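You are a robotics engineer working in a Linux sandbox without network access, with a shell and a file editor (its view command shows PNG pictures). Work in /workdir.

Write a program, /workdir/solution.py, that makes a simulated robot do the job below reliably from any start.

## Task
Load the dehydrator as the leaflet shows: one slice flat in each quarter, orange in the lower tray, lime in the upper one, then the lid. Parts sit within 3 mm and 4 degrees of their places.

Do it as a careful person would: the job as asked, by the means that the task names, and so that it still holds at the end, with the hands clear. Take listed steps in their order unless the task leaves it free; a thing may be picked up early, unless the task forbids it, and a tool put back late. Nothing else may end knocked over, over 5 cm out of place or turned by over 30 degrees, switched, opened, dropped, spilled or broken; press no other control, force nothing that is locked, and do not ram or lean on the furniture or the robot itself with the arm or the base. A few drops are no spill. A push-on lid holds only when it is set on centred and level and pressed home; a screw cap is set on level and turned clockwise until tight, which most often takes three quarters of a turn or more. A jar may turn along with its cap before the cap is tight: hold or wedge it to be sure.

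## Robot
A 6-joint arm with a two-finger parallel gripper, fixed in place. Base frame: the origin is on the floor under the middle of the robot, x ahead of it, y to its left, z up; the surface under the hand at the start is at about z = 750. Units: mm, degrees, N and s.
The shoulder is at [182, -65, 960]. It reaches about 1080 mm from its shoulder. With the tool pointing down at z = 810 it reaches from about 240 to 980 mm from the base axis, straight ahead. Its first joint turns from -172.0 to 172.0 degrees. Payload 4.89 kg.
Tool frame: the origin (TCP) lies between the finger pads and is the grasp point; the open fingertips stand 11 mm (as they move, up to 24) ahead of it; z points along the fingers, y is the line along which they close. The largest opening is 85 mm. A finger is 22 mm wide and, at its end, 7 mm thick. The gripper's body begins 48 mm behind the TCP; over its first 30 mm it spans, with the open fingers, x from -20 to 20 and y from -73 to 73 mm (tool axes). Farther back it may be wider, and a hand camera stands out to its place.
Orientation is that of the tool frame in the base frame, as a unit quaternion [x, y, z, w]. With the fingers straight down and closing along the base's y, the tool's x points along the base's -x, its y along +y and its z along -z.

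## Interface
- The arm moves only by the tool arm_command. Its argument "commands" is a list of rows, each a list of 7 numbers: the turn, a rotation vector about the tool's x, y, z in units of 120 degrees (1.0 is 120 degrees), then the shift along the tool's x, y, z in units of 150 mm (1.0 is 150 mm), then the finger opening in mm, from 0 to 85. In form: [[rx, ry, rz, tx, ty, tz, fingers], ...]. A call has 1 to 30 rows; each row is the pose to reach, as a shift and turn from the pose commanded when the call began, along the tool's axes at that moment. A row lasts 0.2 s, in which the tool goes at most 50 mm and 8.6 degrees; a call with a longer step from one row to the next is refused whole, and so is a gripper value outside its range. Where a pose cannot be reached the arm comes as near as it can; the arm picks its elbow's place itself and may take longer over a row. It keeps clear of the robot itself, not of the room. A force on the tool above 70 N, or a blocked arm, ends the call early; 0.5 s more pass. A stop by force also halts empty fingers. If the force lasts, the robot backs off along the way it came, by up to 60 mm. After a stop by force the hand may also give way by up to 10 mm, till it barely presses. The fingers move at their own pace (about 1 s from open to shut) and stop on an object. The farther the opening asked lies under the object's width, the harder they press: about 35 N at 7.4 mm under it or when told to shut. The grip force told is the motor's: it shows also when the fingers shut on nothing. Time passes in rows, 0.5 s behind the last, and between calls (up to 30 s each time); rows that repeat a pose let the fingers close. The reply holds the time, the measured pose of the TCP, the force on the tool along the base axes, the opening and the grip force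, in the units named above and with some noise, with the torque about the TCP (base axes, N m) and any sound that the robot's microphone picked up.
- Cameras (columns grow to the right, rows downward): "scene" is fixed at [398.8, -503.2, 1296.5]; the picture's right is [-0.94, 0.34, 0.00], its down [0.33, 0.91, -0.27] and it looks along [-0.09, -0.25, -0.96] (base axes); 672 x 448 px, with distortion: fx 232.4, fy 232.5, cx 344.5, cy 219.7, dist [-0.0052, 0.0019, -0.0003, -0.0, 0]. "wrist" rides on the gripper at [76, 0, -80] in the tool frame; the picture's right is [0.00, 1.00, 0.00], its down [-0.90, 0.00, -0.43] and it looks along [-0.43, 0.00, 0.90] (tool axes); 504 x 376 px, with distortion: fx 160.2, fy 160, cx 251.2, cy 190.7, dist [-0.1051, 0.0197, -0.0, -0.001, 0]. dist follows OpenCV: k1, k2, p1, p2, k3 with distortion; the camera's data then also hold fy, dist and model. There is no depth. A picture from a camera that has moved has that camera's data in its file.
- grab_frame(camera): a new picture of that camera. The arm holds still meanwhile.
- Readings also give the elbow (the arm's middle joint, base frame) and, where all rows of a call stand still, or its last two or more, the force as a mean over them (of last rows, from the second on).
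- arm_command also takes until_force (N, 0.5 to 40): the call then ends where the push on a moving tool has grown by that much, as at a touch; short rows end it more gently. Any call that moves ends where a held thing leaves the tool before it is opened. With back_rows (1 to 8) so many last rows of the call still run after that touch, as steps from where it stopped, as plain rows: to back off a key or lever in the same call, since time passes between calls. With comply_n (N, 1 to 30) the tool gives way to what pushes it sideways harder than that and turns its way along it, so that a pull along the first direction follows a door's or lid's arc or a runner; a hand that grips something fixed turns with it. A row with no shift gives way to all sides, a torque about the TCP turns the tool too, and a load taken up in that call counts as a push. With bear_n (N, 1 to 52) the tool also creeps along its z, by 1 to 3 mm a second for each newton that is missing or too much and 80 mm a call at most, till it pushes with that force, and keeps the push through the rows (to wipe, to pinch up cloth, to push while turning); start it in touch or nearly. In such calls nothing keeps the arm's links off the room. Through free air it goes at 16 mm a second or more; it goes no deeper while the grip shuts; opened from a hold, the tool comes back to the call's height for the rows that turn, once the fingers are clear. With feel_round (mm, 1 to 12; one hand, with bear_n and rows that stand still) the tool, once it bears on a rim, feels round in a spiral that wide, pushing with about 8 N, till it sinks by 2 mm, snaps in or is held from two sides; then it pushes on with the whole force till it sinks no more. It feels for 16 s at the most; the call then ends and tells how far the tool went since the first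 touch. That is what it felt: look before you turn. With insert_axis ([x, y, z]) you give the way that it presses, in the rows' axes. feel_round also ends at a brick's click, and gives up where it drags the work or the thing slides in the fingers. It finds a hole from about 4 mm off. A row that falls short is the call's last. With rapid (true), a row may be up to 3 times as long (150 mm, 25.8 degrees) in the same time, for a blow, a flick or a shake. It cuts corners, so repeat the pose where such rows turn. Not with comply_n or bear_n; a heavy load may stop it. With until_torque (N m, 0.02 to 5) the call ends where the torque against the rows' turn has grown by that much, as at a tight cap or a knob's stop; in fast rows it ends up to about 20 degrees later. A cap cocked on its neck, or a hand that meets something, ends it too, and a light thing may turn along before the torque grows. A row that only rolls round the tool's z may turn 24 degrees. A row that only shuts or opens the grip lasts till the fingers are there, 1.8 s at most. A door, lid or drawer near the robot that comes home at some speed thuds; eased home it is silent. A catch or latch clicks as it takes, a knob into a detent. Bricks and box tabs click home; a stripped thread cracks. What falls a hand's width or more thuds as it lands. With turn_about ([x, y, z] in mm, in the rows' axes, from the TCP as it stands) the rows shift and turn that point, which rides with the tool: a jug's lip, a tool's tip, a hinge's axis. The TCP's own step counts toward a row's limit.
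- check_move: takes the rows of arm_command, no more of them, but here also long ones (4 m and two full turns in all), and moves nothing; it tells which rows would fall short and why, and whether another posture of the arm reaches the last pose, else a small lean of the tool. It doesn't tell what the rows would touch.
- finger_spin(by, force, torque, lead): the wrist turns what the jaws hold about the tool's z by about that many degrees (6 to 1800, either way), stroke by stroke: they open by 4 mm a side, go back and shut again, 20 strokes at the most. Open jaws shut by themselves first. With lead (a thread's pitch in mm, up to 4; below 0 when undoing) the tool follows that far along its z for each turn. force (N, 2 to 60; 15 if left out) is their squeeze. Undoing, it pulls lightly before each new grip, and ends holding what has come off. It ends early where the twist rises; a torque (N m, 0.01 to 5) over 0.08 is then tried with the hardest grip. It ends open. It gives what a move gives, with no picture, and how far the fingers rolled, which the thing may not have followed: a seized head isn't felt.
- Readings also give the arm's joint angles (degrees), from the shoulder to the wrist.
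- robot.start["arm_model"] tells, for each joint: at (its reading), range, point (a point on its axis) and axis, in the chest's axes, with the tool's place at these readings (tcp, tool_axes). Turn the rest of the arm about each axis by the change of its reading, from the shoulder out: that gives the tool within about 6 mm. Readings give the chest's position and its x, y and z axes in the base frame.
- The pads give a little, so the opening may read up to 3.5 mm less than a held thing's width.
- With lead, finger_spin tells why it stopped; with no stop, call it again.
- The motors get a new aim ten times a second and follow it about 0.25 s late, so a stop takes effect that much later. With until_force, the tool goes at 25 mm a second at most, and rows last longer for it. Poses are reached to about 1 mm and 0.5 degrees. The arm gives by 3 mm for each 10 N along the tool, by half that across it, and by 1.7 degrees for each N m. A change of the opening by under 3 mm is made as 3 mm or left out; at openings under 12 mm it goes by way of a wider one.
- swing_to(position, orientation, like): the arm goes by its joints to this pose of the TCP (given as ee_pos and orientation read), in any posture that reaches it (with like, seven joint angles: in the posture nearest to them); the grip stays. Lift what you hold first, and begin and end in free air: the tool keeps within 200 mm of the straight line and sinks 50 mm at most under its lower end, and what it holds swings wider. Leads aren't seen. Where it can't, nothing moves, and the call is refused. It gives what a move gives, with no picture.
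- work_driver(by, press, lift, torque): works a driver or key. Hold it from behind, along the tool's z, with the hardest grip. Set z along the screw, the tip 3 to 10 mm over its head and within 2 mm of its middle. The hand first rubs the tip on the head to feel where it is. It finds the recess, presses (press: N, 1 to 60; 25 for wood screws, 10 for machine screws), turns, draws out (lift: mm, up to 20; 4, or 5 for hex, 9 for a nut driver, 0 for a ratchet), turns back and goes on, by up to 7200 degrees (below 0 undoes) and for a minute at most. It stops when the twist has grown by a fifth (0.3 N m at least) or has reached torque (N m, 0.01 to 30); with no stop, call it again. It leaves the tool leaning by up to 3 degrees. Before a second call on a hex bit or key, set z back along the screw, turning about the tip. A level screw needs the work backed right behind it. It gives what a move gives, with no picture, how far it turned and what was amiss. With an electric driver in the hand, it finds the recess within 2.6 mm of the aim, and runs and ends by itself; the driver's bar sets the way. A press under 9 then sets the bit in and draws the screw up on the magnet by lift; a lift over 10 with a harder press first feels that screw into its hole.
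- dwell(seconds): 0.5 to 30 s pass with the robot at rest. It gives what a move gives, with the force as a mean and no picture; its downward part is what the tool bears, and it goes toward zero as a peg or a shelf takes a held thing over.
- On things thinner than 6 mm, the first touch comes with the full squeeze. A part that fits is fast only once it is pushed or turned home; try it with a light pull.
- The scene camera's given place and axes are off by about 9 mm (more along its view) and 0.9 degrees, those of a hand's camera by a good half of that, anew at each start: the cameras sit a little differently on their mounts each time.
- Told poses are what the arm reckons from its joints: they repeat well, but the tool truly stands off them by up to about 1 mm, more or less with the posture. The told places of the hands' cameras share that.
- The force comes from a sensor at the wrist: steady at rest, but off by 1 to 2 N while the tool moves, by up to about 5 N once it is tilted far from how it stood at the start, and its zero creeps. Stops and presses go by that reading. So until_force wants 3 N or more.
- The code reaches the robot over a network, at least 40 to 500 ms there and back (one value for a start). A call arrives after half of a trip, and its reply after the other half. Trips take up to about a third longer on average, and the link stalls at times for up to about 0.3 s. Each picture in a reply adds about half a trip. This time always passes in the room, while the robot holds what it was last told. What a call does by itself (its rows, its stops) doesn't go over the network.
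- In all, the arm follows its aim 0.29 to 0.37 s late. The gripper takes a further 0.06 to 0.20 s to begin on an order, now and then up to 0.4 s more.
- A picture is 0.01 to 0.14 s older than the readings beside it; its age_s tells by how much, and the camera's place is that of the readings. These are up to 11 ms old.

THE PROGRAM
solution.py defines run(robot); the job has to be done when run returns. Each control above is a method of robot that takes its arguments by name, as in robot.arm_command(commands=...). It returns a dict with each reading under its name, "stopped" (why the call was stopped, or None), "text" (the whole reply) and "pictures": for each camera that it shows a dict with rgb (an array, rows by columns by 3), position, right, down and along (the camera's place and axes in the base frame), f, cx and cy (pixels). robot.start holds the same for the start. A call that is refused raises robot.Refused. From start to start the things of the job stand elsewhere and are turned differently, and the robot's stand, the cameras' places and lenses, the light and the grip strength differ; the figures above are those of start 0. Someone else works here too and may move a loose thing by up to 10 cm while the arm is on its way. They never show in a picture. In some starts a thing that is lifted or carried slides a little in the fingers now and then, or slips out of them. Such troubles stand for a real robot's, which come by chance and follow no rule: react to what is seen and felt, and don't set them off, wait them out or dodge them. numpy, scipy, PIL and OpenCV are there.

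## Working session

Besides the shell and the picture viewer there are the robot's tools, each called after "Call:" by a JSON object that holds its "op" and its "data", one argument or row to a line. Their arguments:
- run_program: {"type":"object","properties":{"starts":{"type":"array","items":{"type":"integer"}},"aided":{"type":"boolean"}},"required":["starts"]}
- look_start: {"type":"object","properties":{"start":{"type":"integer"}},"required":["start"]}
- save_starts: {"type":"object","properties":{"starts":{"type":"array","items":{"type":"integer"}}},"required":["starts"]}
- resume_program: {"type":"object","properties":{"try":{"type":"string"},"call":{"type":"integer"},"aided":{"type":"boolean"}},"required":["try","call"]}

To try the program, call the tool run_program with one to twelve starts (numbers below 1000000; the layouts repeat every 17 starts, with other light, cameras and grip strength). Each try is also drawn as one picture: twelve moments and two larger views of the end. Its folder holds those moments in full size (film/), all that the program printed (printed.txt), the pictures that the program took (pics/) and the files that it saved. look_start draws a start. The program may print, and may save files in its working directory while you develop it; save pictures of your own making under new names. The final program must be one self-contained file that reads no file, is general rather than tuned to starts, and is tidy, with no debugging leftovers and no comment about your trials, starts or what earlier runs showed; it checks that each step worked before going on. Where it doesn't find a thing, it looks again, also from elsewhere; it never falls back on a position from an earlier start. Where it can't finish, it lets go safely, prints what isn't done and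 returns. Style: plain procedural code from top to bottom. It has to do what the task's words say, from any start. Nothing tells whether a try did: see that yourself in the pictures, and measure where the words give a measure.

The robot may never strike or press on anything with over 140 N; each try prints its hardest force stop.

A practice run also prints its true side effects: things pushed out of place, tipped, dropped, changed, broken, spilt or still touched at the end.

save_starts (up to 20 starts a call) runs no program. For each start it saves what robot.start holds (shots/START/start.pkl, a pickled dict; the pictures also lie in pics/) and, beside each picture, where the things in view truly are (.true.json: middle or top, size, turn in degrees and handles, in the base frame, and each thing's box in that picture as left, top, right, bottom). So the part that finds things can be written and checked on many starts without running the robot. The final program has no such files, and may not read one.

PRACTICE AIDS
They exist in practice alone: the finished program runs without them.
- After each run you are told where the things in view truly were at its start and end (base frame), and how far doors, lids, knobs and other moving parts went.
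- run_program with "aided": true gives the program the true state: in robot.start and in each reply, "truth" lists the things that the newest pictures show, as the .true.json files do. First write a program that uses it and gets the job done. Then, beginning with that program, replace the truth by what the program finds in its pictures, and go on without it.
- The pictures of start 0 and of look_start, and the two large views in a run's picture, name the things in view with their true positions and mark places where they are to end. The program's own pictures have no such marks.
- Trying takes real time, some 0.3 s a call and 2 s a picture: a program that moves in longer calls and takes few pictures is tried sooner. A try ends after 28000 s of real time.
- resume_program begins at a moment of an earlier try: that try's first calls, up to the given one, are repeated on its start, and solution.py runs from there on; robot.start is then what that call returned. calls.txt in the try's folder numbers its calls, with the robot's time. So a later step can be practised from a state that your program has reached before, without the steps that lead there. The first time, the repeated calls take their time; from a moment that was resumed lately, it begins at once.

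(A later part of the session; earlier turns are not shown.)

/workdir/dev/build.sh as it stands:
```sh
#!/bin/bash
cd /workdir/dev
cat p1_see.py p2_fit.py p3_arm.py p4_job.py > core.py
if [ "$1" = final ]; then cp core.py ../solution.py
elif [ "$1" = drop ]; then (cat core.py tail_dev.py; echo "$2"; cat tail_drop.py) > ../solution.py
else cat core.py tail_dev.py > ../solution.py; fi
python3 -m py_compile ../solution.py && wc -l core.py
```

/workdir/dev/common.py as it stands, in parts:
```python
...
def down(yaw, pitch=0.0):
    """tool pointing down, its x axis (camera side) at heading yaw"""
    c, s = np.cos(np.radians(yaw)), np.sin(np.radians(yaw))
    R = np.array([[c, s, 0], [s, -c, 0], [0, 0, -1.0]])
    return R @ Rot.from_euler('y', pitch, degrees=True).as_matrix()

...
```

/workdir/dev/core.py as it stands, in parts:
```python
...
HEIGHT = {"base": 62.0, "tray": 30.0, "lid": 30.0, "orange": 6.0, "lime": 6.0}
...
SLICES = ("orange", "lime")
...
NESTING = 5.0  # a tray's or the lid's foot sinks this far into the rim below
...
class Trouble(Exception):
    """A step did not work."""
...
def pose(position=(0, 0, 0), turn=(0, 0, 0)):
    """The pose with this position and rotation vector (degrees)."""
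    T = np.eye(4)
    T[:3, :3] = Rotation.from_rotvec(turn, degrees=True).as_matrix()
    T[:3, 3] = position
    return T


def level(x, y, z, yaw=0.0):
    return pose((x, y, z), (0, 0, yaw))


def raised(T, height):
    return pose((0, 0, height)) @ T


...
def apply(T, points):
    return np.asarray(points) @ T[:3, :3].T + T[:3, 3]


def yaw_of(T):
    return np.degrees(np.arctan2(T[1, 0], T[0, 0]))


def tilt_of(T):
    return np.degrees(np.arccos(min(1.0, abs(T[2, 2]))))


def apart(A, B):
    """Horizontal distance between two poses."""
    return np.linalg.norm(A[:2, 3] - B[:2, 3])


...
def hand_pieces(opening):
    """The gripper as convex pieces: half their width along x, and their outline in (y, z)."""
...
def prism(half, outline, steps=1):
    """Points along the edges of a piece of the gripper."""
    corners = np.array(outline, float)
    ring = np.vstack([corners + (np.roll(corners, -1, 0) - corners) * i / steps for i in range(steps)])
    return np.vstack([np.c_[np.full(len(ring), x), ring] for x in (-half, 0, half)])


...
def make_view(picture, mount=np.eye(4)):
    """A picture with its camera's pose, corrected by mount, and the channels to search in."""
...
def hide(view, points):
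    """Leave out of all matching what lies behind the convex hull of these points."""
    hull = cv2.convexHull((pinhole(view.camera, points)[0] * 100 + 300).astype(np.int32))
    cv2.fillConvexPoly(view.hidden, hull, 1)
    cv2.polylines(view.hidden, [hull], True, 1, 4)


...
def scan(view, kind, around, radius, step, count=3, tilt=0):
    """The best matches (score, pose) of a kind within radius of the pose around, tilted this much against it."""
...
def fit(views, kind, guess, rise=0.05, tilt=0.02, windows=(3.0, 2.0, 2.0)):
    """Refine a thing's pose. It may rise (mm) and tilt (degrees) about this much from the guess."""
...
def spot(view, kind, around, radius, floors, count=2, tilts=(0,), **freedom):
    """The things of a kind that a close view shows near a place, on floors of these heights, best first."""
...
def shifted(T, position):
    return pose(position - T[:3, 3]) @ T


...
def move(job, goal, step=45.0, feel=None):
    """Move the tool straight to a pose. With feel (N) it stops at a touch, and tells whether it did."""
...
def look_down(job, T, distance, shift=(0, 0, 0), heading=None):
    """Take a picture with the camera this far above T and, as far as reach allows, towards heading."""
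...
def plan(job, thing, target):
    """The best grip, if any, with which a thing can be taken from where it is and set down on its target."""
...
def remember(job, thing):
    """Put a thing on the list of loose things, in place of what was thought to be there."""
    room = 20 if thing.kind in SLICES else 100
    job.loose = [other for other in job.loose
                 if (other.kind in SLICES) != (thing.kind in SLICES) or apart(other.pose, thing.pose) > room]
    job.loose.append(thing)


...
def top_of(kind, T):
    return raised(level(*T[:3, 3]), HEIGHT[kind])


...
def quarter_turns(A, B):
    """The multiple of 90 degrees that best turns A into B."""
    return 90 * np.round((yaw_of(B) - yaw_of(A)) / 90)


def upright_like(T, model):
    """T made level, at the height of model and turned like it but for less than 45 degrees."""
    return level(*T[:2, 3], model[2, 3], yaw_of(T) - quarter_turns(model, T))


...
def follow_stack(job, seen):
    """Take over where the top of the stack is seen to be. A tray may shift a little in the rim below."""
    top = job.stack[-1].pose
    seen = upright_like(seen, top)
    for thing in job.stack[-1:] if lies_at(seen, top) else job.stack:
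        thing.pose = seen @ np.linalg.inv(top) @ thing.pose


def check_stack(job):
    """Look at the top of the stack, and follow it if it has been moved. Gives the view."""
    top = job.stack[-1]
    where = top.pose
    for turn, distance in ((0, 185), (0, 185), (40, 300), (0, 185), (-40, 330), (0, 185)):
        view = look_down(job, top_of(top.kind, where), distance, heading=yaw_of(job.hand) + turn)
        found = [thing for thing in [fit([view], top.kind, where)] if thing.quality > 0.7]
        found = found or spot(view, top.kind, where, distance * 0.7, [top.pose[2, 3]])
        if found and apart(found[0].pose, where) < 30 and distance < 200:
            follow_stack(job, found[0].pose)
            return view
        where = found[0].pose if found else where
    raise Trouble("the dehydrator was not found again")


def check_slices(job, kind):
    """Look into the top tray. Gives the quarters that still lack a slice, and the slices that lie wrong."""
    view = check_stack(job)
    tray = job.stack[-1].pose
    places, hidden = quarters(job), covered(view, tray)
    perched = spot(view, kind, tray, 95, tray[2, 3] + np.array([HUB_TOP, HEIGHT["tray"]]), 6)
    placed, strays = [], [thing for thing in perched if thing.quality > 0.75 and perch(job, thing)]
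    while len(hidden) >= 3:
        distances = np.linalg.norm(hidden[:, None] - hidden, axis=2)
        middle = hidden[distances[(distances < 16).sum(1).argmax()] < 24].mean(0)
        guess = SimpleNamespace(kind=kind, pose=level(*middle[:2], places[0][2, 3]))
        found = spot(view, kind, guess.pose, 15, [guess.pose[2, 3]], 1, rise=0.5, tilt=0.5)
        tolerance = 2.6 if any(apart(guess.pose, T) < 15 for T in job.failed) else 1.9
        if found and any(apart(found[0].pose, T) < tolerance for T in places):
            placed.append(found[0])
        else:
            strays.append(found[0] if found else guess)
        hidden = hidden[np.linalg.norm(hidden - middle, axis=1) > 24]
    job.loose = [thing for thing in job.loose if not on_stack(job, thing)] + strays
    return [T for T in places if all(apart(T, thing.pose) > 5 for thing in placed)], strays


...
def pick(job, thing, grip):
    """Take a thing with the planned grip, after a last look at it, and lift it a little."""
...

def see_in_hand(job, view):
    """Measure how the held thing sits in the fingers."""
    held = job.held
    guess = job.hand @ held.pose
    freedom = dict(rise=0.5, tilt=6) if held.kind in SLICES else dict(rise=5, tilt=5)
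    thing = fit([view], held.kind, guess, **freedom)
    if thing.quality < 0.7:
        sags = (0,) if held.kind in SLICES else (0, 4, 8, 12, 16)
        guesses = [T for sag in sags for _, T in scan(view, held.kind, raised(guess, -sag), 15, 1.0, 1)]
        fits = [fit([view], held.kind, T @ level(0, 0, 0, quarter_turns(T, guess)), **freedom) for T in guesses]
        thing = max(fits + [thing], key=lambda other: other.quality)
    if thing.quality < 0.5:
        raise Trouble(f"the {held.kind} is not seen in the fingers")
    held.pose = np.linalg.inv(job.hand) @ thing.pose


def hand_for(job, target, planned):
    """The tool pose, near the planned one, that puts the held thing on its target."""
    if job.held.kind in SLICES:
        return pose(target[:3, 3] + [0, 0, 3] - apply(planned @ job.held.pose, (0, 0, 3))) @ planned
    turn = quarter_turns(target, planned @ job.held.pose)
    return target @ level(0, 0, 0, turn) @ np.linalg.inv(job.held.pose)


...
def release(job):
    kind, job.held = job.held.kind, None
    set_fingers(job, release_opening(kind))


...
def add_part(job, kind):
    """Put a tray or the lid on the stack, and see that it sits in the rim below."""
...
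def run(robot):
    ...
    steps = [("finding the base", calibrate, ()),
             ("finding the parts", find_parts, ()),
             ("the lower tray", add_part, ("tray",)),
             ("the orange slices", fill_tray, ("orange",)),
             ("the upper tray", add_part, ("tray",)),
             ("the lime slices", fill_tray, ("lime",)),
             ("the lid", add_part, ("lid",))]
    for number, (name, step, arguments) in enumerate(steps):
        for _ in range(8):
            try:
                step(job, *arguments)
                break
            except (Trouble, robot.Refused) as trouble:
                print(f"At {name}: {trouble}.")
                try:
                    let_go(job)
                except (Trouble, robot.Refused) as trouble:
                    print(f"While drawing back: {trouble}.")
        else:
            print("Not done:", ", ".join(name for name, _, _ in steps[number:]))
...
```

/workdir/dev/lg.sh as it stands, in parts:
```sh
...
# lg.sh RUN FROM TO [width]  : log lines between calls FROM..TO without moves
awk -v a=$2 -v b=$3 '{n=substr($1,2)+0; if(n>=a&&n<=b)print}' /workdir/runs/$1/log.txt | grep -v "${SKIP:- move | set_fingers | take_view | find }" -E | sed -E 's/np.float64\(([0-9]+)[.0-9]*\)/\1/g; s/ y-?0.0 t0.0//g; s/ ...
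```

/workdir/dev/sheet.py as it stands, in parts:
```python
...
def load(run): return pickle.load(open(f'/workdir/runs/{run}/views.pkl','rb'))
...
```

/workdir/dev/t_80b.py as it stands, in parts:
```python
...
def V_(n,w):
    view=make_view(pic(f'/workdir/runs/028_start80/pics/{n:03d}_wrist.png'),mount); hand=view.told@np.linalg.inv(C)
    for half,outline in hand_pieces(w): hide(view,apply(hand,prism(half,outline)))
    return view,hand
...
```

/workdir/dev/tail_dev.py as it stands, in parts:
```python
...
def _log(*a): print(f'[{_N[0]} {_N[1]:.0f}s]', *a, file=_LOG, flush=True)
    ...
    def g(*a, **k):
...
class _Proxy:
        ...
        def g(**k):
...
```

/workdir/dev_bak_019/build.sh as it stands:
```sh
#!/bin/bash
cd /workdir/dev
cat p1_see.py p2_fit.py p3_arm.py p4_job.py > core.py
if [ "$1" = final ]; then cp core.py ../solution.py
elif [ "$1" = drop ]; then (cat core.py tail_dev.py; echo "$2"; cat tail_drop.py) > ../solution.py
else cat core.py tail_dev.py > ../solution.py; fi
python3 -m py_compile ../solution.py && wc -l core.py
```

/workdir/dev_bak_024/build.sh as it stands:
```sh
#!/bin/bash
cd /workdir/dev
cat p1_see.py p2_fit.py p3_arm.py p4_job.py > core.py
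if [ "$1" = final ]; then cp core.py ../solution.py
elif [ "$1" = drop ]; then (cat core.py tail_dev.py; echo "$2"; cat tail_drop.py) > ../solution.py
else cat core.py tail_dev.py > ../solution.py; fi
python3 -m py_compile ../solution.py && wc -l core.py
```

```bash
cd /workdir/dev; n=$(grep -n "plan \[lid" ../runs/031_start80/log.txt | head -1 | cut -d: -f1); tail -n +$n ../runs/031_start80/log.txt | grep -v -E "take_view|set_fingers" | sed -E 's/ \[base.*//; s/ y-?0.0 t0.0//g' | cut -c1-210 | head -48
```

```text
[269 420s] plan [lid(-22.1,-901.7,748.7 y25.5 t0.0)q1.00 (423.3,-762.5,856.0 y0.1 t0.0)] -> cost 11.3 pick (-22.6,-901.3,784.1 y-34.5 t6.0) place (422.8,-762.8,891.4 y30.1 t6.0) open 50.0 
[270 423s] move [(-22.6,-901.3,904.0 y-34.5 t6.0) 45.0] -> False at (-22.0,-902.3,905.3 y-34.6 t5.8) w50.5 F0.1
[271 424s] move [(-22.6,-901.3,812.1 y-34.5 t6.0)] -> False at (-22.6,-901.3,811.4 y-34.1 t6.2) w50.5 F0.0
[273 427s] move [(-22.6,-901.3,780.7 y-34.5 t6.0) 4.0] -> False at (-22.5,-901.1,780.4 y-34.6 t6.2) w50.5 F0.1 feel
[274 428s] move [(-22.6,-901.3,784.1 y-34.5 t6.0)] -> False at (-22.6,-900.9,784.3 y-34.6 t5.8) w50.5 F0.1
[277 433s] move [(-22.7,-901.0,796.6 y-34.6 t5.8) 4.0] -> False at (-22.7,-901.1,797.6 y-34.6 t5.8) w30.4 F27.6
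[277 433s] pick [lid(-22.1,-901.7,748.7 y25.5 t0.0)q1.00 cost 11.3 pick (-22.6,-901.3,784.1 y-34.5 t6.0) place (422.8,-762.8,891.4 y30.1 t6.0) open 50.0] -> None 
[278 435s] move [(-22.7,-901.1,915.1 y-34.6 t5.8) 25.0] -> False at (-23.5,-902.0,913.1 y-34.6 t5.8) w30.4 F28.0
[279 437s] move [(-4.2,-754.2,915.1 y-34.6 t5.8) 25.0] -> False at (-4.3,-753.7,916.1 y-34.6 t5.8) w30.4 F28.2
[280 441s] move [(422.4,-762.8,914.9 y30.1 t5.8) 25.0] -> False at (423.2,-763.3,914.6 y29.9 t6.0) w30.0 F28.1
[281 441s] TRUTH [('lid', 423, -764, 882, 92, 0)]
[281 441s] see_in_hand [view76] -> None lid(424.3,-764.6,873.8 y92.1 t5.5) in hand [-4.   1.6 40.6]
[282 443s] move [(421.5,-765.0,906.7 y27.4 t10.4) 10.0] -> False at (421.2,-766.0,908.7 y27.6 t10.0) w30.0 F28.1
[283 445s] move [(421.5,-765.0,892.7 y27.4 t10.4) 1.5] -> True at (421.1,-766.0,905.9 y27.4 t10.3) w30.0 F27.7 feel
[284 446s] move [(421.1,-766.0,911.9 y27.4 t10.3) 3.0] -> False at (420.9,-765.4,911.1 y27.3 t10.5) w30.0 F28.1
[285 446s] TRUTH [('orange', 463, -722, 817, -55, 0), ('tray', 421, -764, 847, -180, 0), ('lime', 380, -722, 842, 133, 0), ('lime', 461, -722, 842, 173, 0), ('lime', 381, -805, 842, -146, 0), ('lime', 463, -805
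[285 446s] see_in_hand [view77] -> None lid(421.3,-764.0,867.9 y91.1 t5.4) in hand [-6.1  2.4 42.7]
[286 448s] move [(419.5,-765.3,908.9 y26.3 t15.7) 10.0] -> False at (419.7,-765.5,909.5 y26.7 t15.2) w30.0 F28.0
[287 449s] move [(419.5,-765.3,894.9 y26.3 t15.7) 1.5] -> True at (419.5,-765.1,908.2 y26.1 t15.7) w30.0 F26.9 feel
[288 451s] move [(419.5,-765.1,914.2 y26.1 t15.7) 3.0] -> False at (419.6,-765.1,914.2 y26.2 t15.6) w30.0 F27.8
[289 451s] TRUTH [('lid', 421, -762, 880, 90, 2)]
[289 451s] see_in_hand [view78] -> None lid(422.3,-761.2,864.6 y89.8 t1.7) in hand [-8.6  2.1 49. ]
[290 452s] move [(420.7,-765.7,915.7 y26.9 t14.4) 10.0] -> False at (421.2,-765.9,915.4 y27.1 t14.6) w30.0 F28.1
[291 455s] move [(420.7,-765.7,901.7 y26.9 t14.4) 1.5] -> True at (420.3,-765.4,905.7 y27.0 t14.4) w30.0 F28.1 feel
[293 458s] move [(420.3,-765.4,933.7 y27.0 t14.4) 7.0] -> False at (420.4,-765.6,933.9 y27.0 t14.4) w43.9 F0.0
[293 458s] put_part [(423.3,-762.5,856.0 y0.1 t0.0) (422.8,-762.8,891.4 y30.1 t6.0)] -> None 
[294 461s] move [(368.1,-790.6,996.0 y27.0 t0.0) 45.0] -> False at (368.1,-790.5,995.7 y26.7 t0.2) w85.1 F0.1
[295 461s] TRUTH [('tray', 422, -764, 847, -180, 0), ('lime', 462, -722, 842, 173, 0), ('lid', 422, -763, 872, 90, 0)]
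[295 461s] spot [lid (423.3,-762.5,856.0 y0.1 t0.0) 125 [856.0] 2 [0]] -> [lid(422.9,-763.1,855.6 y0.3 t0.2)q1.00] 
[295 461s] examine [lid(423.3,-762.5,856.0 y0.1 t0.0)q0.00] -> lid(422.9,-763.1,855.6 y0.3 t0.0)q1.00 
[295 461s] add_part [lid] -> None 
[295 461s] cpu 29.262620942
```

```bash
cd /workdir/dev; cp p4_job.py /tmp/p4_before.py; python3 - <<'E'
s=open('p4_job.py').read()
old=s[s.index('def see_in_hand('):s.index('def hand_for(')]
new='''def see_in_hand(job, view):
    """Measure how the held thing sits in the fingers. It may have slid down them."""
    kind = job.held.kind
    guess = job.hand @ job.held.pose
    freedom = dict(rise=0.5, tilt=6) if kind in SLICES else dict(rise=5, tilt=5)
    guesses = [raised(guess, -sag) for sag in ((0, 3, 6) if kind in SLICES else range(0, 19, 3))]
    fits = [fit([view], kind, T, **freedom) for T in guesses]
    if max(thing.quality for thing in fits) < 0.7:
        matches = [T for around in guesses for _, T in scan(view, kind, around, 15, 1.0, 1)]
        fits += [fit([view], kind, T @ level(0, 0, 0, quarter_turns(T, guess)), **freedom) for T in matches]
    thing = max(fits, key=lambda other: other.quality - 0.01 * np.linalg.norm((other.pose - guess)[:3, 3]))
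    if thing.quality < 0.5:
        raise Trouble(f"the {kind} is not seen in the fingers")
    seen = thing.pose
    if kind in SLICES:
        # A picture tells only the line of sight to a slice: one that seems nearer to the camera has slid down.
        ray = (seen - view.camera)[:3, 3]
        places = [pose(ray * (guess[2, 3] - sag - seen[2, 3]) / ray[2]) @ seen for sag in range(8)]
        seen = places[np.argmin([apart(T, guess) ** 2 + 2.5 * (sag > 0) for sag, T in enumerate(places)])]
    job.held.pose = np.linalg.inv(job.hand) @ seen


'''
s=s.replace(old,new); open('p4_job.py','w').write(s)
open('/tmp/old_see.py','w').write(old.replace('def see_in_hand','def see_old'))
E
./build.sh; cat > t_slide2.py <<'E'
import os; os.environ['OMP_NUM_THREADS']='1'; os.environ['OPENBLAS_NUM_THREADS']='1'
from core import *
import pickle,glob,sys
exec(open('/tmp/old_see.py').read())
rows=[]
for f in sorted(glob.glob('../runs/0*/views.pkl'))[int(sys.argv[1])::2]:
    if int(f.split('/')[2][:3])<14: continue
    V=pickle.load(open(f,'rb'))
    for i,v in enumerate(V):
        if not v.get('held') or not v.get('truth'): continue
        kind,P=v['held']; T=v['hand']@P; c=apply(T,(0,0,HEIGHT[kind]/2))
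        c2=[t for t in v['truth'] if kind in t['name'] and 'centre' in t]
        if not c2: continue
        tt=min(c2,key=lambda t:np.linalg.norm(t['centre']-c)); t=np.array(tt['centre'])
        if np.linalg.norm(t-c)>25: continue
        view=make_view(v['picture'],v['mount'])
        for half,outline in hand_pieces(v['width']): hide(view,apply(v['hand'],prism(half,outline)))
        H=v['hand']; x=H[:3,0]*[1,1,0]; x/=np.linalg.norm(x); y=np.cross([0,0,-1],x); R=np.array([x,y,[0,0,1]])
        out=[R@(c-t)]; tl=[tt.get('tilt')]
        for fn in (see_old,see_in_hand):
            job=SimpleNamespace(hand=H,held=SimpleNamespace(kind=kind,pose=P))
            try: fn(job,view); T=H@job.held.pose; out.append(R@(apply(T,(0,0,HEIGHT[kind]/2))-t)); tl.append(round(tilt_of(T),1))
            except Trouble: out.append(np.full(3,np.nan)); tl.append(None)
        rows.append((f.split('/')[2],i,kind,np.array(out),tl))
pickle.dump(rows,open(f'/tmp/rows{sys.argv[1]}.pkl','wb'))
E
cat > t_slide3.py <<'E'
import pickle,numpy as np
rows=pickle.load(open('/tmp/rows0.pkl','rb'))+pickle.load(open('/tmp/rows1.pkl','rb'))
for grp in (('orange','lime'),('tray','lid')):
    R=[r for r in rows if r[2] in grp]; A=np.array([r[3] for r in R])
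    print(grp,len(R)); 
    for k,n in enumerate(('prior','old','new')): print('  ',n,'mean',np.nanmean(A[:,k],0).round(2),'sd',np.nanstd(A[:,k],0).round(2),'fail',np.isnan(A[:,k,0]).sum())
    D=[r for r in R if not np.linalg.norm(r[3][1]-r[3][2])<1.2 or abs(r[3][0][2])>2.8]; print('  differing',len(D))
    for r in D[:26]: print('    ',r[0],r[1],r[2],*[a.round(1) for a in r[3]],r[4])
E
(python3 t_slide2.py 0 & python3 t_slide2.py 1; wait); python3 t_slide3.py
```

```text
1249 core.py
('orange', 'lime') 460
   prior mean [ 0.1   0.05 -0.22] sd [0.92 0.58 0.88] fail 0
   old mean [-0.32 -0.19 -0.24] sd [0.97 0.97 0.88] fail 0
   new mean [-0.35 -0.19 -0.27] sd [0.92 0.97 0.77] fail 0
  differing 14
     014_start17 33 orange [ 0.7 -0.1  4. ] [ 4.5 -0.5  3.8] [ 0.6 -0.6 -1. ] [0, np.float64(1.3), np.float64(1.8)]
     014_start17 47 lime [ 0.7 -0.4  4.1] [ 2.3 -2.1  3.9] [ 0.9 -2.   2.1] [0, np.float64(1.5), np.float64(0.6)]
     015_start18 66 lime [-0.5 -0.2  2.2] [ 0.  -1.5  2.2] [ 1.  -0.2  2.2] [0, np.float64(4.5), np.float64(3.3)]
     015_start24 26 orange [-0.6  0.5 -0.3] [ 1.1 -0.9 -0.2] [-1.8 -1.  -0.3] [1, np.float64(8.2), np.float64(3.6)]
     022_start44 56 lime [-0.5 -0.7 -1.1] [-1.7 -1.4 -1. ] [-0.7 -2.6 -1.1] [0, np.float64(7.0), np.float64(2.1)]
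     023_start50 57 orange [-0.9 -0.2  0.1] [ 0.8 -1.5  0. ] [-1.  -1.4 -1.9] [180, np.float64(1.8), np.float64(1.8)]
     023_start50 72 lime [-1.3 -0.1  3.5] [ 3.3 -1.2  3.3] [-1.3 -0.9 -1.5] [0, np.float64(0.9), np.float64(1.2)]
     015_start29 48 lime [-0.9  0.2 -3. ] [-0.3  0.7 -3. ] [-0.3  0.7 -3. ] [1, np.float64(1.6), np.float64(1.6)]
     016_start36 98 lime [1.  1.2 4.4] [1.6 2.2 4.4] [ 0.9  1.1 -0.6] [0, np.float64(10.4), np.float64(1.7)]
     023_start53 76 lime [-0.8 -1.1  0.3] [-1.3  0.3  0.3] [-0.3 -0.7  0.2] [6, np.float64(3.5), np.float64(7.7)]
     023_start57 22 orange [-0.5  0.3 -1.4] [ 0.1  2.  -1.4] [-2.   0.  -1.4] [6, np.float64(3.2), np.float64(5.0)]
     023_start57 72 lime [-1.1 -0.3  2.9] [ 0.9 -0.4  2.9] [-0.8 -0.5  0.9] [5, np.float64(2.9), np.float64(2.8)]
     024_start59 75 lime [-0.1 -0.3  3.2] [ 2.  -0.7  3.1] [ 0.1 -0.8  1.2] [0, np.float64(0.2), np.float64(1.6)]
     025_start55 107 orange [ 1.2 -0.1  3. ] [-0.5  0.1  3. ] [-0.5  0.1  2.9] [8, np.float64(6.0), np.float64(6.0)]
('tray', 'lid') 179
   prior mean [ 0.17 -0.04  0.36] sd [0.97 0.58 1.39] fail 0
   old mean [0.44 0.07 0.41] sd [0.9  0.84 0.93] fail 0
   new mean [0.43 0.07 0.33] sd [0.89 0.84 0.74] fail 0
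  differing 3
     031_start80 76 lid [ 1.5 -0.2 11.7] [1.7 0.  6.8] [ 0.8  0.  -0.7] [0, np.float64(5.5), np.float64(0.1)]
     031_start80 77 lid [1.6 0.5 7.4] [1.2 0.9 4.8] [ 0.5  0.5 -0.9] [1, np.float64(5.4), np.float64(0.9)]
     031_start80 78 lid [2.4 0.7 6.3] [ 1.3  0.3 -0.4] [ 1.3  0.3 -0.4] [2, np.float64(1.7), np.float64(1.7)]
```

```bash
cd /workdir/dev; python3 - <<'E'
s=open('p4_job.py').read()
old=s[s.index('def check_stack('):s.index('def check_slices(')]
new='''def check_stack(job):
    """Look at the top of the stack, and follow it if it has been moved. Gives the view."""
    top = job.stack[-1]
    where, height = top.pose, top.pose[2, 3]
    freedom = dict(rise=5, tilt=5) if top.kind == "tray" else {}
    for turn, distance in ((0, 185), (0, 185), (40, 300), (0, 185), (-40, 330), (0, 185)):
        view = look_down(job, top_of(top.kind, where), distance, heading=yaw_of(job.hand) + turn)
        found = [thing for thing in [fit([view], top.kind, where, **freedom)] if thing.quality > 0.8]
        found = found or spot(view, top.kind, where, distance * 0.7, [height, height + NESTING], **freedom)
        if not found:
            continue
        seen = found[0].pose
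        if apart(seen, where) < 30 and distance < 200:
            if top.kind == "tray" and (tilt_of(seen) > 1.1 or seen[2, 3] > height + 3.5):
                job.stack.pop()
                remember(job, found[0])
                raise Trouble("the top tray has come out of its seat")
            follow_stack(job, fit([view], top.kind, upright_like(seen, top.pose)).pose)
            return view
        where = upright_like(seen, top.pose)
    raise Trouble("the dehydrator was not found again")


'''
s=s.replace(old,new)
s=s.replace('''        for _ in range(8):
            try:
                step(job, *arguments)
''','''        stacked = len(job.stack)
        for _ in range(8):
            try:
                while len(job.stack) < stacked:
                    add_part(job, "tray")
                step(job, *arguments)
''')
open('p4_job.py','w').write(s)
E
./build.sh; cat > t_seat.py <<'E'
import os; os.environ['OMP_NUM_THREADS']='1'; os.environ['OPENBLAS_NUM_THREADS']='1'
from core import *
import pickle,glob,sys,re
rows=[]
for f in sorted(glob.glob('../runs/0*/views.pkl'))[int(sys.argv[1])::2]:
    if int(f.split('/')[2][:3])<15: continue
    V=pickle.load(open(f,'rb'))
    for l in open(f.replace('views.pkl','log.txt')):
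        m=re.search(r'check_stack \[\] -> view(\d+) .*tray\(([-.\d]+),([-.\d]+),([-.\d]+) y([-.\d]+) t[.\d]+\)q[.\d]+\]',l)
        if not m: continue
        v=V[int(m[1])]; T=level(*map(float,m.groups()[1:])); view=make_view(v['picture'],v['mount'])
        for half,outline in hand_pieces(v['width']): hide(view,apply(v['hand'],prism(half,outline)))
        t=fit([view],'tray',T@level(0.5,-0.5,0),rise=5,tilt=5); g=fit([view],'tray',upright_like(t.pose,T))
        rows.append((f.split('/')[2],int(m[1]),t.quality,tilt_of(t.pose),t.pose[2,3]-T[2,3],apart(g.pose,T)))
pickle.dump(rows,open(f'/tmp/rows{sys.argv[1]}.pkl','wb'))
E
(python3 t_seat.py 0 & python3 t_seat.py 1; wait); python3 - <<'E'
import pickle,numpy as np
R=pickle.load(open('/tmp/rows0.pkl','rb'))+pickle.load(open('/tmp/rows1.pkl','rb')); A=np.array([r[2:] for r in R]); print(len(R))
for q in (0,1,5,50,95,99,100): print(q,np.percentile(A,q,axis=0).round(2))
for r in R:
    if r[3]>0.8 or r[4]>2.6: print(r[0],r[1],np.round(r[2:],2))
E
cat >> t_80b.py <<'E'
view,hand=V_(120,49); job=SimpleNamespace(hand=hand,held=SimpleNamespace(kind='orange',pose=np.linalg.inv(hand)@level(*hand[:2,3],hand[2,3]-18.9)))
see_in_hand(job,view); print('NEW in hand',job.held.pose[:3,3].round(1))
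for n in (104,130,132,136):
    view,hand=V_(n,85); t=fit([view],'tray',top,rise=5,tilt=5); s=spot(view,'tray',top,130,[807,812],rise=5,tilt=5); print('NEW',n,f(t.pose),round(t.quality,2),[(f(x.pose),round(x.quality,2)) for x in s])
E
python3 t_80b.py | grep NEW
```

```text
1260 core.py
780
0 [ 0.72  0.01 -0.48  0.  ]
1 [ 0.79  0.02 -0.15  0.01]
5 [0.83 0.04 0.32 0.01]
50 [0.91 0.19 0.76 0.04]
95 [0.95 0.47 1.38 0.06]
99 [0.97 0.57 1.65 0.07]
100 [0.98 0.8  2.37 0.07]
026_start58 86 [0.89 0.8  1.19 0.04]
NEW in hand [-0.3 -1.  25.9]
NEW 104 (422.9,-762.0,806.8 y0.2 t0.3) 0.93 [('(422.9,-762.0,806.8 y0.2 t0.3)', np.float64(0.93))]
NEW 130 (422.9,-765.5,809.7 y-1.0 t1.6) 0.86 [('(422.9,-765.5,809.7 y-1.0 t1.6)', np.float64(0.87))]
NEW 132 (423.0,-765.6,809.2 y-1.0 t1.7) 0.89 [('(423.0,-765.6,809.2 y-1.0 t1.7)', np.float64(0.89))]
NEW 136 (423.1,-765.4,809.3 y-1.0 t1.8) 0.88 [('(423.1,-765.4,809.3 y-1.0 t1.8)', np.float64(0.89))]
```

```bash
cd /workdir/dev; cat > tail_unseat.py <<'E'


# ======== dev only: lift the top tray out of its seat on purpose
_put0, _U = put_slice, {'n': 0}
def put_slice(job, target, planned):
    _put0(job, target, planned)
    _U['n'] += 1
    rng = _U.setdefault('rng', np.random.default_rng(int(abs(job.mount[0, 3]) * 1e4)))
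    if _U['n'] not in _U.setdefault('at', (rng.integers(1, 5), rng.integers(5, 9))): return
    top = job.stack.pop()
    thing = SimpleNamespace(kind='tray', pose=top.pose.copy())
    try:
        grip = plan(job, thing, thing.pose); pick(job, thing, grip)
        a, r = rng.uniform(0, 6.3), rng.choice([3.0, 4.0, 9.0])
        H = shifted(level(0, 0, 0, rng.choice([0, 0, 7, -12])) @ job.hand, job.hand[:3, 3] + [r * np.cos(a), r * np.sin(a), 0])
        move(job, H, 5.0); move(job, raised(H, -7), 2.0, feel=4); release(job); move(job, raised(job.hand, 28), 7.0)
        _log('UNSEATED', r)
    finally: job.stack.append(top)
E
cat core.py tail_dev.py tail_unseat.py > ../solution.py
```

```text
(no output)
```

Call:
{"op": "run_program", "data": {
  "starts": [80,78,75,73],
  "aided": true
}}

```text
start 80: the program ran to its end; ended at 545 s after 341 calls; force stops 0; side effects: none; picture: runs/032_start80/film.png
truly, at the start (base frame, mm): dehydrator base middle [423.0, -761.0, 781.0], turned -180.0 degrees; drying tray middle [613.0, -783.0, 765.0], turned 178.0 degrees; orange slice middle [680.0, -614.0, 767.0], turned 179.0 degrees; orange slice middle [615.0, -612.0, 767.0], turned -141.0 degrees; orange slice middle [550.0, -611.0, 767.0], turned -101.0 degrees; orange slice middle [485.0, -609.0, 767.0], turned -61.0 degrees; drying tray middle [194.0, -736.0, 765.0], turned 172.0 degrees; lime slice middle [387.0, -578.0, 767.0], turned 178.0 degrees; lime slice middle [322.0, -576.0, 767.0], turned -142.0 degrees; lime slice middle [257.0, -574.0, 767.0], turned -102.0 degrees; lime slice middle [192.0, -571.0, 767.0], turned -62.0 degrees; dehydrator lid middle [-23.0, -901.0, 765.0], turned 26.0 degrees; draining rack middle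 [290.0, -575.0, 757.0], turned 178.0 degrees
truly, at the end (base frame, mm): dehydrator base middle [423.0, -761.0, 781.0], turned -180.0 degrees; drying tray middle [422.0, -762.0, 822.0], turned -180.0 degrees; drying tray middle [422.0, -762.0, 847.0], turned -180.0 degrees; dehydrator lid middle [422.0, -762.0, 872.0], turned 0.0 degrees; draining rack middle [290.0, -575.0, 757.0], turned 178.0 degrees; draining rack middle [583.0, -611.0, 757.0], turned 178.0 degrees; leaflet middle [489.0, -992.0, 883.0], turned -178.0 degrees
At the orange slices: the top tray has come out of its seat.
At the lime slices: the top tray has come out of its seat.
The dehydrator is loaded.

start 78: the program ran to its end; ended at 589 s after 351 calls; force stops 0; side effects: none; picture: runs/032_start78/film.png
truly, at the start (base frame, mm): dehydrator base middle [469.0, -780.0, 781.0], turned -179.0 degrees; drying tray middle [705.0, -789.0, 765.0], turned -177.0 degrees; orange slice middle [724.0, -630.0, 767.0], turned 169.0 degrees; orange slice middle [661.0, -618.0, 767.0], turned -151.0 degrees; orange slice middle [597.0, -606.0, 767.0], turned -111.0 degrees; orange slice middle [533.0, -594.0, 767.0], turned -71.0 degrees; drying tray middle [265.0, -764.0, 765.0], turned 177.0 degrees; lime slice middle [411.0, -628.0, 767.0], turned 175.0 degrees; lime slice middle [346.0, -622.0, 767.0], turned -145.0 degrees; lime slice middle [282.0, -616.0, 767.0], turned -105.0 degrees; lime slice middle [217.0, -611.0, 767.0], turned -65.0 degrees; dehydrator lid middle [38.0, -708.0, 765.0], turned -43.0 degrees
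truly, at the end (base frame, mm): dehydrator base middle [469.0, -780.0, 781.0], turned -179.0 degrees; drying tray middle [469.0, -782.0, 822.0], turned -180.0 degrees; drying tray middle [469.0, -782.0, 847.0], turned -180.0 degrees; dehydrator lid middle [469.0, -781.0, 872.0], turned 0.0 degrees; leaflet middle [469.0, -992.0, 883.0], turned 179.0 degrees; draining rack middle [315.0, -621.0, 757.0], turned 175.0 degrees; draining rack middle [629.0, -612.0, 757.0], turned 169.0 degrees
At the orange slices: the top tray has come out of its seat.
At the lime slices: the top tray has come out of its seat.
At the lid: the lid slipped out of the fingers.
The dehydrator is loaded.

start 75: the program ran to its end; ended at 486 s after 340 calls; force stops 0; side effects: none; picture: runs/032_start75/film.png
truly, at the start (base frame, mm): dehydrator base middle [328.0, -768.0, 781.0], turned -175.0 degrees; drying tray middle [563.0, -767.0, 765.0], turned -179.0 degrees; orange slice middle [597.0, -591.0, 767.0], turned -175.0 degrees; orange slice middle [532.0, -597.0, 767.0], turned -135.0 degrees; orange slice middle [467.0, -602.0, 767.0], turned -95.0 degrees; orange slice middle [402.0, -608.0, 767.0], turned -55.0 degrees; drying tray middle [95.0, -777.0, 765.0], turned -171.0 degrees; lime slice middle [303.0, -622.0, 767.0], turned 168.0 degrees; lime slice middle [240.0, -608.0, 767.0], turned -152.0 degrees; lime slice middle [177.0, -594.0, 767.0], turned -112.0 degrees; lime slice middle [113.0, -580.0, 767.0], turned -72.0 degrees; dehydrator lid middle [-131.0, -715.0, 765.0], turned 61.0 degrees; draining rack middle [208.0, -601.0, 757.0], turned 168.0 degrees; draining rack middle [499.0, -600.0, 757.0], turned -175.0 degrees
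truly, at the end (base frame, mm): dehydrator base middle [328.0, -768.0, 781.0], turned -175.0 degrees; dehydrator lid middle [329.0, -770.0, 872.0], turned 94.0 degrees; leaflet middle [243.0, -989.0, 883.0], turned -180.0 degrees; draining rack middle [499.0, -600.0, 757.0], turned -175.0 degrees; draining rack middle [208.0, -601.0, 757.0], turned 168.0 degrees
At the orange slices: the top tray has come out of its seat.
At the lime slices: the top tray has come out of its seat.
At the lid: the lid slipped out of the fingers.
The dehydrator is loaded.

start 73: the program ran to its end; ended at 614 s after 334 calls; force stops 0; side effects: none; picture: runs/032_start73/film.png
truly, at the start (base frame, mm): dehydrator base middle [416.0, -728.0, 781.0], turned -179.0 degrees; drying tray middle [618.0, -723.0, 765.0], turned -178.0 degrees; orange slice middle [714.0, -539.0, 767.0], turned -174.0 degrees; orange slice middle [649.0, -546.0, 767.0], turned -134.0 degrees; orange slice middle [585.0, -552.0, 767.0], turned -94.0 degrees; orange slice middle [520.0, -559.0, 767.0], turned -54.0 degrees; drying tray middle [225.0, -720.0, 765.0], turned 180.0 degrees; lime slice middle [333.0, -586.0, 767.0], turned 170.0 degrees; lime slice middle [269.0, -575.0, 767.0], turned -150.0 degrees; lime slice middle [205.0, -564.0, 767.0], turned -110.0 degrees; lime slice middle [141.0, -553.0, 767.0], turned -70.0 degrees; dehydrator lid middle [-16.0, -797.0, 765.0], turned 66.0 degrees; draining rack middle [237.0, -570.0, 757.0], turned 170.0 degrees
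truly, at the end (base frame, mm): dehydrator lid middle [415.0, -729.0, 872.0], turned 91.0 degrees; leaflet middle [395.0, -939.0, 883.0], turned 178.0 degrees; draining rack middle [237.0, -570.0, 757.0], turned 170.0 degrees; draining rack middle [617.0, -549.0, 757.0], turned -174.0 degrees
At the orange slices: the top tray has come out of its seat.
At the lime slices: the top tray has come out of its seat.
The dehydrator is loaded.
```

```bash
cd /workdir/dev; python3 ev.py 032; ./build.sh final; awk 'length>120{print FILENAME": "FNR}' ../solution.py; md5sum ../solution.py; cp ../solution.py /workdir/dev/final_033.py
```

```text
032_start73 8 slices vs base max 1.9 vs tray max 1.9 z [817, 842] parts [(0.0, 822, -1), (0.0, 847, -1), (1.0, 872, 0)]
032_start75 8 slices vs base max 1.7 vs tray max 1.8 z [817, 842] parts [(1.0, 822, 0), (1.0, 847, 0), (1.4, 872, -1)]
032_start78 8 slices vs base max 1.9 vs tray max 1.0 z [817, 842] parts [(1.0, 822, -1), (1.0, 847, -1), (0.0, 872, -1)]
032_start80 8 slices vs base max 2.2 vs tray max 2.0 z [817, 842] parts [(1.0, 822, 0), (1.0, 847, 0), (1.0, 872, 0)]
1260 core.py
2e8e057ebd79d8fdb0cb300bf69b4b0a  ../solution.py
```

Call:
{"op": "run_program", "data": {
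  "starts": [82,83,84,85,86,87,88,89,90],
  "aided": false
}}

```text
start 82: the program ran to its end; ended at 507 s after 309 calls; force stops 0; side effects: none; picture: runs/033_start82/film.png
truly, at the start (base frame, mm): dehydrator base middle [432.0, -723.0, 781.0], turned -6.0 degrees; drying tray middle [712.0, -685.0, 765.0], turned -94.0 degrees; orange slice middle [659.0, -526.0, 767.0], turned -172.0 degrees; orange slice middle [595.0, -534.0, 767.0], turned -132.0 degrees; orange slice middle [531.0, -543.0, 767.0], turned -92.0 degrees; orange slice middle [466.0, -552.0, 767.0], turned -52.0 degrees; drying tray middle [229.0, -737.0, 765.0], turned -173.0 degrees; lime slice middle [374.0, -571.0, 767.0], turned 179.0 degrees; lime slice middle [309.0, -570.0, 767.0], turned -141.0 degrees; lime slice middle [244.0, -569.0, 767.0], turned -101.0 degrees; lime slice middle [179.0, -567.0, 767.0], turned -61.0 degrees; dehydrator lid middle [0.0, -633.0, 765.0], turned -54.0 degrees
truly, at the end (base frame, mm): dehydrator base middle [432.0, -723.0, 781.0], turned -6.0 degrees; drying tray middle [432.0, -721.0, 822.0], turned -96.0 degrees; drying tray middle [432.0, -721.0, 847.0], turned 174.0 degrees; dehydrator lid middle [432.0, -721.0, 872.0], turned -96.0 degrees; draining rack middle [277.0, -569.0, 757.0], turned 179.0 degrees; leaflet middle [420.0, -941.0, 883.0], turned 180.0 degrees; draining rack middle [563.0, -539.0, 757.0], turned -172.0 degrees
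At the lid: the lid is no longer where it was.
The dehydrator is loaded.

start 83: the program ran to its end; ended at 66 s after 56 calls; force stops 0; side effects: none; picture: runs/033_start83/film.png
truly, at the start (base frame, mm): dehydrator base middle [332.0, -636.0, 781.0], turned -175.0 degrees; drying tray middle [642.0, -692.0, 765.0], turned -85.0 degrees; orange slice middle [577.0, -467.0, 767.0], turned -176.0 degrees; orange slice middle [512.0, -471.0, 767.0], turned -136.0 degrees; orange slice middle [448.0, -475.0, 767.0], turned -96.0 degrees; orange slice middle [383.0, -479.0, 767.0], turned -56.0 degrees; drying tray middle [102.0, -592.0, 765.0], turned -3.0 degrees; lime slice middle [279.0, -424.0, 767.0], turned -177.0 degrees; lime slice middle [214.0, -428.0, 767.0], turned -137.0 degrees; lime slice middle [149.0, -432.0, 767.0], turned -97.0 degrees; lime slice middle [84.0, -436.0, 767.0], turned -57.0 degrees; dehydrator lid middle [-100.0, -570.0, 765.0], turned 162.0 degrees
truly, at the end (base frame, mm): dehydrator base middle [332.0, -636.0, 781.0], turned -175.0 degrees; drying tray middle [642.0, -692.0, 765.0], turned -85.0 degrees; orange slice middle [577.0, -467.0, 767.0], turned -176.0 degrees; orange slice middle [512.0, -471.0, 767.0], turned -136.0 degrees; orange slice middle [448.0, -475.0, 767.0], turned -96.0 degrees; orange slice middle [383.0, -479.0, 767.0], turned -56.0 degrees; drying tray middle [102.0, -592.0, 765.0], turned -3.0 degrees; lime slice middle [279.0, -424.0, 767.0], turned -177.0 degrees; lime slice middle [214.0, -428.0, 767.0], turned -137.0 degrees; lime slice middle [149.0, -432.0, 767.0], turned -97.0 degrees; lime slice middle [84.0, -436.0, 767.0], turned -57.0 degrees; dehydrator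 lid middle [-100.0, -570.0, 765.0], turned 162.0 degrees
At finding the base: the arm did not reach its aim.
At finding the base: the arm did not reach its aim.
At finding the base: the arm did not reach its aim.
At finding the base: the arm did not reach its aim.
At finding the base: the arm did not reach its aim.
At finding the base: the arm did not reach its aim.
At finding the base: the arm did not reach its aim.
At finding the base: the arm did not reach its aim.
Not done: finding the base, finding the parts, the lower tray, the orange slices, the upper tray, the lime slices, the lid

start 84: the program ran to its end; ended at 496 s after 278 calls; force stops 0; side effects: none; picture: runs/033_start84/film.png
truly, at the start (base frame, mm): dehydrator base middle [479.0, -762.0, 781.0], turned -175.0 degrees; drying tray middle [718.0, -740.0, 765.0], turned -2.0 degrees; orange slice middle [712.0, -578.0, 767.0], turned 178.0 degrees; orange slice middle [647.0, -576.0, 767.0], turned -142.0 degrees; orange slice middle [582.0, -574.0, 767.0], turned -102.0 degrees; orange slice middle [517.0, -572.0, 767.0], turned -62.0 degrees; drying tray middle [283.0, -771.0, 765.0], turned -172.0 degrees; lime slice middle [378.0, -586.0, 767.0], turned -174.0 degrees; lime slice middle [313.0, -592.0, 767.0], turned -134.0 degrees; lime slice middle [248.0, -599.0, 767.0], turned -94.0 degrees; lime slice middle [184.0, -605.0, 767.0], turned -54.0 degrees; dehydrator lid middle [42.0, -842.0, 765.0], turned -64.0 degrees; draining rack middle [281.0, -596.0, 757.0], turned -174.0 degrees; draining rack middle [615.0, -575.0, 757.0], turned 178.0 degrees
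truly, at the end (base frame, mm): dehydrator base middle [479.0, -762.0, 781.0], turned -175.0 degrees; drying tray middle [479.0, -763.0, 822.0], turned 5.0 degrees; drying tray middle [479.0, -764.0, 847.0], turned -175.0 degrees; dehydrator lid middle [480.0, -763.0, 872.0], turned -85.0 degrees; draining rack middle [281.0, -596.0, 757.0], turned -174.0 degrees; leaflet middle [481.0, -991.0, 883.0], turned -179.0 degrees; draining rack middle [615.0, -575.0, 757.0], turned 178.0 degrees
The dehydrator is loaded.

start 85: the program ran to its end; ended at 416 s after 286 calls; force stops 0; side effects: none; picture: runs/033_start85/film.png
truly, at the start (base frame, mm): dehydrator base middle [416.0, -730.0, 781.0], turned -174.0 degrees; drying tray middle [629.0, -726.0, 765.0], turned 177.0 degrees; orange slice middle [707.0, -533.0, 767.0], turned -172.0 degrees; orange slice middle [643.0, -543.0, 767.0], turned -132.0 degrees; orange slice middle [578.0, -552.0, 767.0], turned -92.0 degrees; orange slice middle [514.0, -562.0, 767.0], turned -52.0 degrees; drying tray middle [221.0, -712.0, 765.0], turned -179.0 degrees; lime slice middle [418.0, -543.0, 767.0], turned -173.0 degrees; lime slice middle [353.0, -551.0, 767.0], turned -133.0 degrees; lime slice middle [289.0, -559.0, 767.0], turned -93.0 degrees; lime slice middle [224.0, -566.0, 767.0], turned -53.0 degrees; dehydrator lid middle [12.0, -720.0, 765.0], turned -145.0 degrees
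truly, at the end (base frame, mm): dehydrator base middle [432.0, -704.0, 781.0], turned -175.0 degrees; drying tray middle [431.0, -706.0, 822.0], turned -175.0 degrees; drying tray middle [431.0, -706.0, 847.0], turned -175.0 degrees; dehydrator lid middle [431.0, -706.0, 872.0], turned -175.0 degrees; draining rack middle [321.0, -555.0, 757.0], turned -173.0 degrees; leaflet middle [386.0, -940.0, 883.0], turned 179.0 degrees; draining rack middle [611.0, -548.0, 757.0], turned -172.0 degrees
At finding the base: the views of the base do not agree.
The dehydrator is loaded.

start 86: the program ran to its end; ended at 384 s after 271 calls; force stops 0; side effects: none; picture: runs/033_start86/film.png
truly, at the start (base frame, mm): dehydrator base middle [415.0, -719.0, 781.0], turned 174.0 degrees; drying tray middle [640.0, -704.0, 765.0], turned -171.0 degrees; orange slice middle [686.0, -535.0, 767.0], turned 176.0 degrees; orange slice middle [622.0, -531.0, 767.0], turned -144.0 degrees; orange slice middle [557.0, -527.0, 767.0], turned -104.0 degrees; orange slice middle [492.0, -523.0, 767.0], turned -64.0 degrees; drying tray middle [209.0, -694.0, 765.0], turned -180.0 degrees; lime slice middle [382.0, -568.0, 767.0], turned 177.0 degrees; lime slice middle [317.0, -565.0, 767.0], turned -143.0 degrees; lime slice middle [252.0, -562.0, 767.0], turned -103.0 degrees; lime slice middle [187.0, -558.0, 767.0], turned -63.0 degrees; dehydrator lid middle [4.0, -657.0, 765.0], turned 111.0 degrees; draining rack middle [285.0, -563.0, 757.0], turned 177.0 degrees; draining rack middle [589.0, -529.0, 757.0], turned 176.0 degrees
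truly, at the end (base frame, mm): dehydrator lid middle [415.0, -721.0, 872.0], turned 84.0 degrees; draining rack middle [285.0, -563.0, 757.0], turned 177.0 degrees; leaflet middle [370.0, -934.0, 883.0], turned 178.0 degrees; draining rack middle [589.0, -529.0, 757.0], turned 176.0 degrees
The dehydrator is loaded.

start 87: the program ran to its end; ended at 480 s after 314 calls; force stops 0; side effects: none; picture: runs/033_start87/film.png
truly, at the start (base frame, mm): dehydrator base middle [424.0, -723.0, 781.0], turned 2.0 degrees; drying tray middle [658.0, -698.0, 765.0], turned -174.0 degrees; orange slice middle [651.0, -542.0, 767.0], turned 175.0 degrees; orange slice middle [587.0, -536.0, 767.0], turned -145.0 degrees; orange slice middle [522.0, -530.0, 767.0], turned -105.0 degrees; orange slice middle [457.0, -524.0, 767.0], turned -65.0 degrees; drying tray middle [212.0, -721.0, 765.0], turned 173.0 degrees; lime slice middle [328.0, -582.0, 767.0], turned 176.0 degrees; lime slice middle [263.0, -577.0, 767.0], turned -144.0 degrees; lime slice middle [198.0, -572.0, 767.0], turned -104.0 degrees; lime slice middle [134.0, -567.0, 767.0], turned -64.0 degrees; dehydrator lid middle [-36.0, -612.0, 765.0], turned -71.0 degrees; draining rack middle [554.0, -533.0, 757.0], turned 175.0 degrees; draining rack middle [231.0, -575.0, 757.0], turned 176.0 degrees
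truly, at the end (base frame, mm): dehydrator lid middle [477.0, -716.0, 872.0], turned -89.0 degrees; leaflet middle [449.0, -941.0, 883.0], turned -177.0 degrees; draining rack middle [554.0, -533.0, 757.0], turned 175.0 degrees; draining rack middle [231.0, -575.0, 757.0], turned 176.0 degrees
At finding the base: the base was not seen from all sides.
At the upper tray: the tray slipped out of the fingers.
The dehydrator is loaded.

start 88: the program ran to its end; ended at 388 s after 281 calls; force stops 0; side effects: none; picture: runs/033_start88/film.png
truly, at the start (base frame, mm): dehydrator base middle [435.0, -732.0, 781.0], turned 176.0 degrees; drying tray middle [678.0, -705.0, 765.0], turned 98.0 degrees; orange slice middle [651.0, -546.0, 767.0], turned 179.0 degrees; orange slice middle [586.0, -545.0, 767.0], turned -141.0 degrees; orange slice middle [521.0, -544.0, 767.0], turned -101.0 degrees; orange slice middle [456.0, -543.0, 767.0], turned -61.0 degrees; drying tray middle [219.0, -720.0, 765.0], turned 172.0 degrees; lime slice middle [354.0, -566.0, 767.0], turned -178.0 degrees; lime slice middle [289.0, -569.0, 767.0], turned -138.0 degrees; lime slice middle [224.0, -571.0, 767.0], turned -98.0 degrees; lime slice middle [159.0, -573.0, 767.0], turned -58.0 degrees; dehydrator lid middle [-2.0, -708.0, 765.0], turned -36.0 degrees; draining rack middle [257.0, -570.0, 757.0], turned -178.0 degrees
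truly, at the end (base frame, mm): dehydrator base middle [435.0, -732.0, 781.0], turned 176.0 degrees; drying tray middle [435.0, -733.0, 822.0], turned 86.0 degrees; drying tray middle [434.0, -733.0, 847.0], turned 176.0 degrees; dehydrator lid middle [435.0, -733.0, 872.0], turned -4.0 degrees; leaflet middle [417.0, -945.0, 883.0], turned 180.0 degrees; draining rack middle [257.0, -570.0, 757.0], turned -178.0 degrees; draining rack middle [553.0, -544.0, 757.0], turned 179.0 degrees
At the orange slices: the orange slipped out of the fingers.
The dehydrator is loaded.

start 89: the program ran to its end; ended at 427 s after 283 calls; force stops 0; side effects: none; picture: runs/033_start89/film.png
truly, at the start (base frame, mm): dehydrator base middle [407.0, -724.0, 781.0], turned -179.0 degrees; drying tray middle [609.0, -744.0, 765.0], turned 178.0 degrees; orange slice middle [718.0, -572.0, 767.0], turned -180.0 degrees; orange slice middle [653.0, -572.0, 767.0], turned -140.0 degrees; orange slice middle [588.0, -572.0, 767.0], turned -100.0 degrees; orange slice middle [523.0, -572.0, 767.0], turned -60.0 degrees; drying tray middle [186.0, -724.0, 765.0], turned -175.0 degrees; lime slice middle [418.0, -585.0, 767.0], turned 169.0 degrees; lime slice middle [355.0, -572.0, 767.0], turned -151.0 degrees; lime slice middle [291.0, -560.0, 767.0], turned -111.0 degrees; lime slice middle [227.0, -547.0, 767.0], turned -71.0 degrees; dehydrator lid middle [-13.0, -744.0, 765.0], turned 93.0 degrees; draining rack middle [323.0, -566.0, 757.0], turned 169.0 degrees
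truly, at the end (base frame, mm): dehydrator base middle [407.0, -724.0, 781.0], turned -179.0 degrees; dehydrator lid middle [407.0, -725.0, 872.0], turned 92.0 degrees; draining rack middle [323.0, -566.0, 757.0], turned 169.0 degrees; leaflet middle [441.0, -941.0, 883.0], turned -179.0 degrees; draining rack middle [620.0, -572.0, 757.0], turned -180.0 degrees
The dehydrator is loaded.

start 90: the program ran to its end; ended at 394 s after 266 calls; force stops 0; side effects: none; picture: runs/033_start90/film.png
truly, at the start (base frame, mm): dehydrator base middle [416.0, -728.0, 781.0], turned -179.0 degrees; drying tray middle [618.0, -723.0, 765.0], turned -178.0 degrees; orange slice middle [714.0, -539.0, 767.0], turned -174.0 degrees; orange slice middle [649.0, -546.0, 767.0], turned -134.0 degrees; orange slice middle [585.0, -552.0, 767.0], turned -94.0 degrees; orange slice middle [520.0, -559.0, 767.0], turned -54.0 degrees; drying tray middle [225.0, -720.0, 765.0], turned 180.0 degrees; lime slice middle [333.0, -586.0, 767.0], turned 170.0 degrees; lime slice middle [269.0, -575.0, 767.0], turned -150.0 degrees; lime slice middle [205.0, -564.0, 767.0], turned -110.0 degrees; lime slice middle [141.0, -553.0, 767.0], turned -70.0 degrees; dehydrator lid middle [-16.0, -797.0, 765.0], turned 66.0 degrees; draining rack middle [237.0, -570.0, 757.0], turned 170.0 degrees
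truly, at the end (base frame, mm): dehydrator base middle [416.0, -728.0, 781.0], turned -179.0 degrees; dehydrator lid middle [416.0, -729.0, 872.0], turned 91.0 degrees; leaflet middle [395.0, -939.0, 883.0], turned 178.0 degrees; draining rack middle [237.0, -570.0, 757.0], turned 170.0 degrees; draining rack middle [617.0, -549.0, 757.0], turned -174.0 degrees
The dehydrator is loaded.
```

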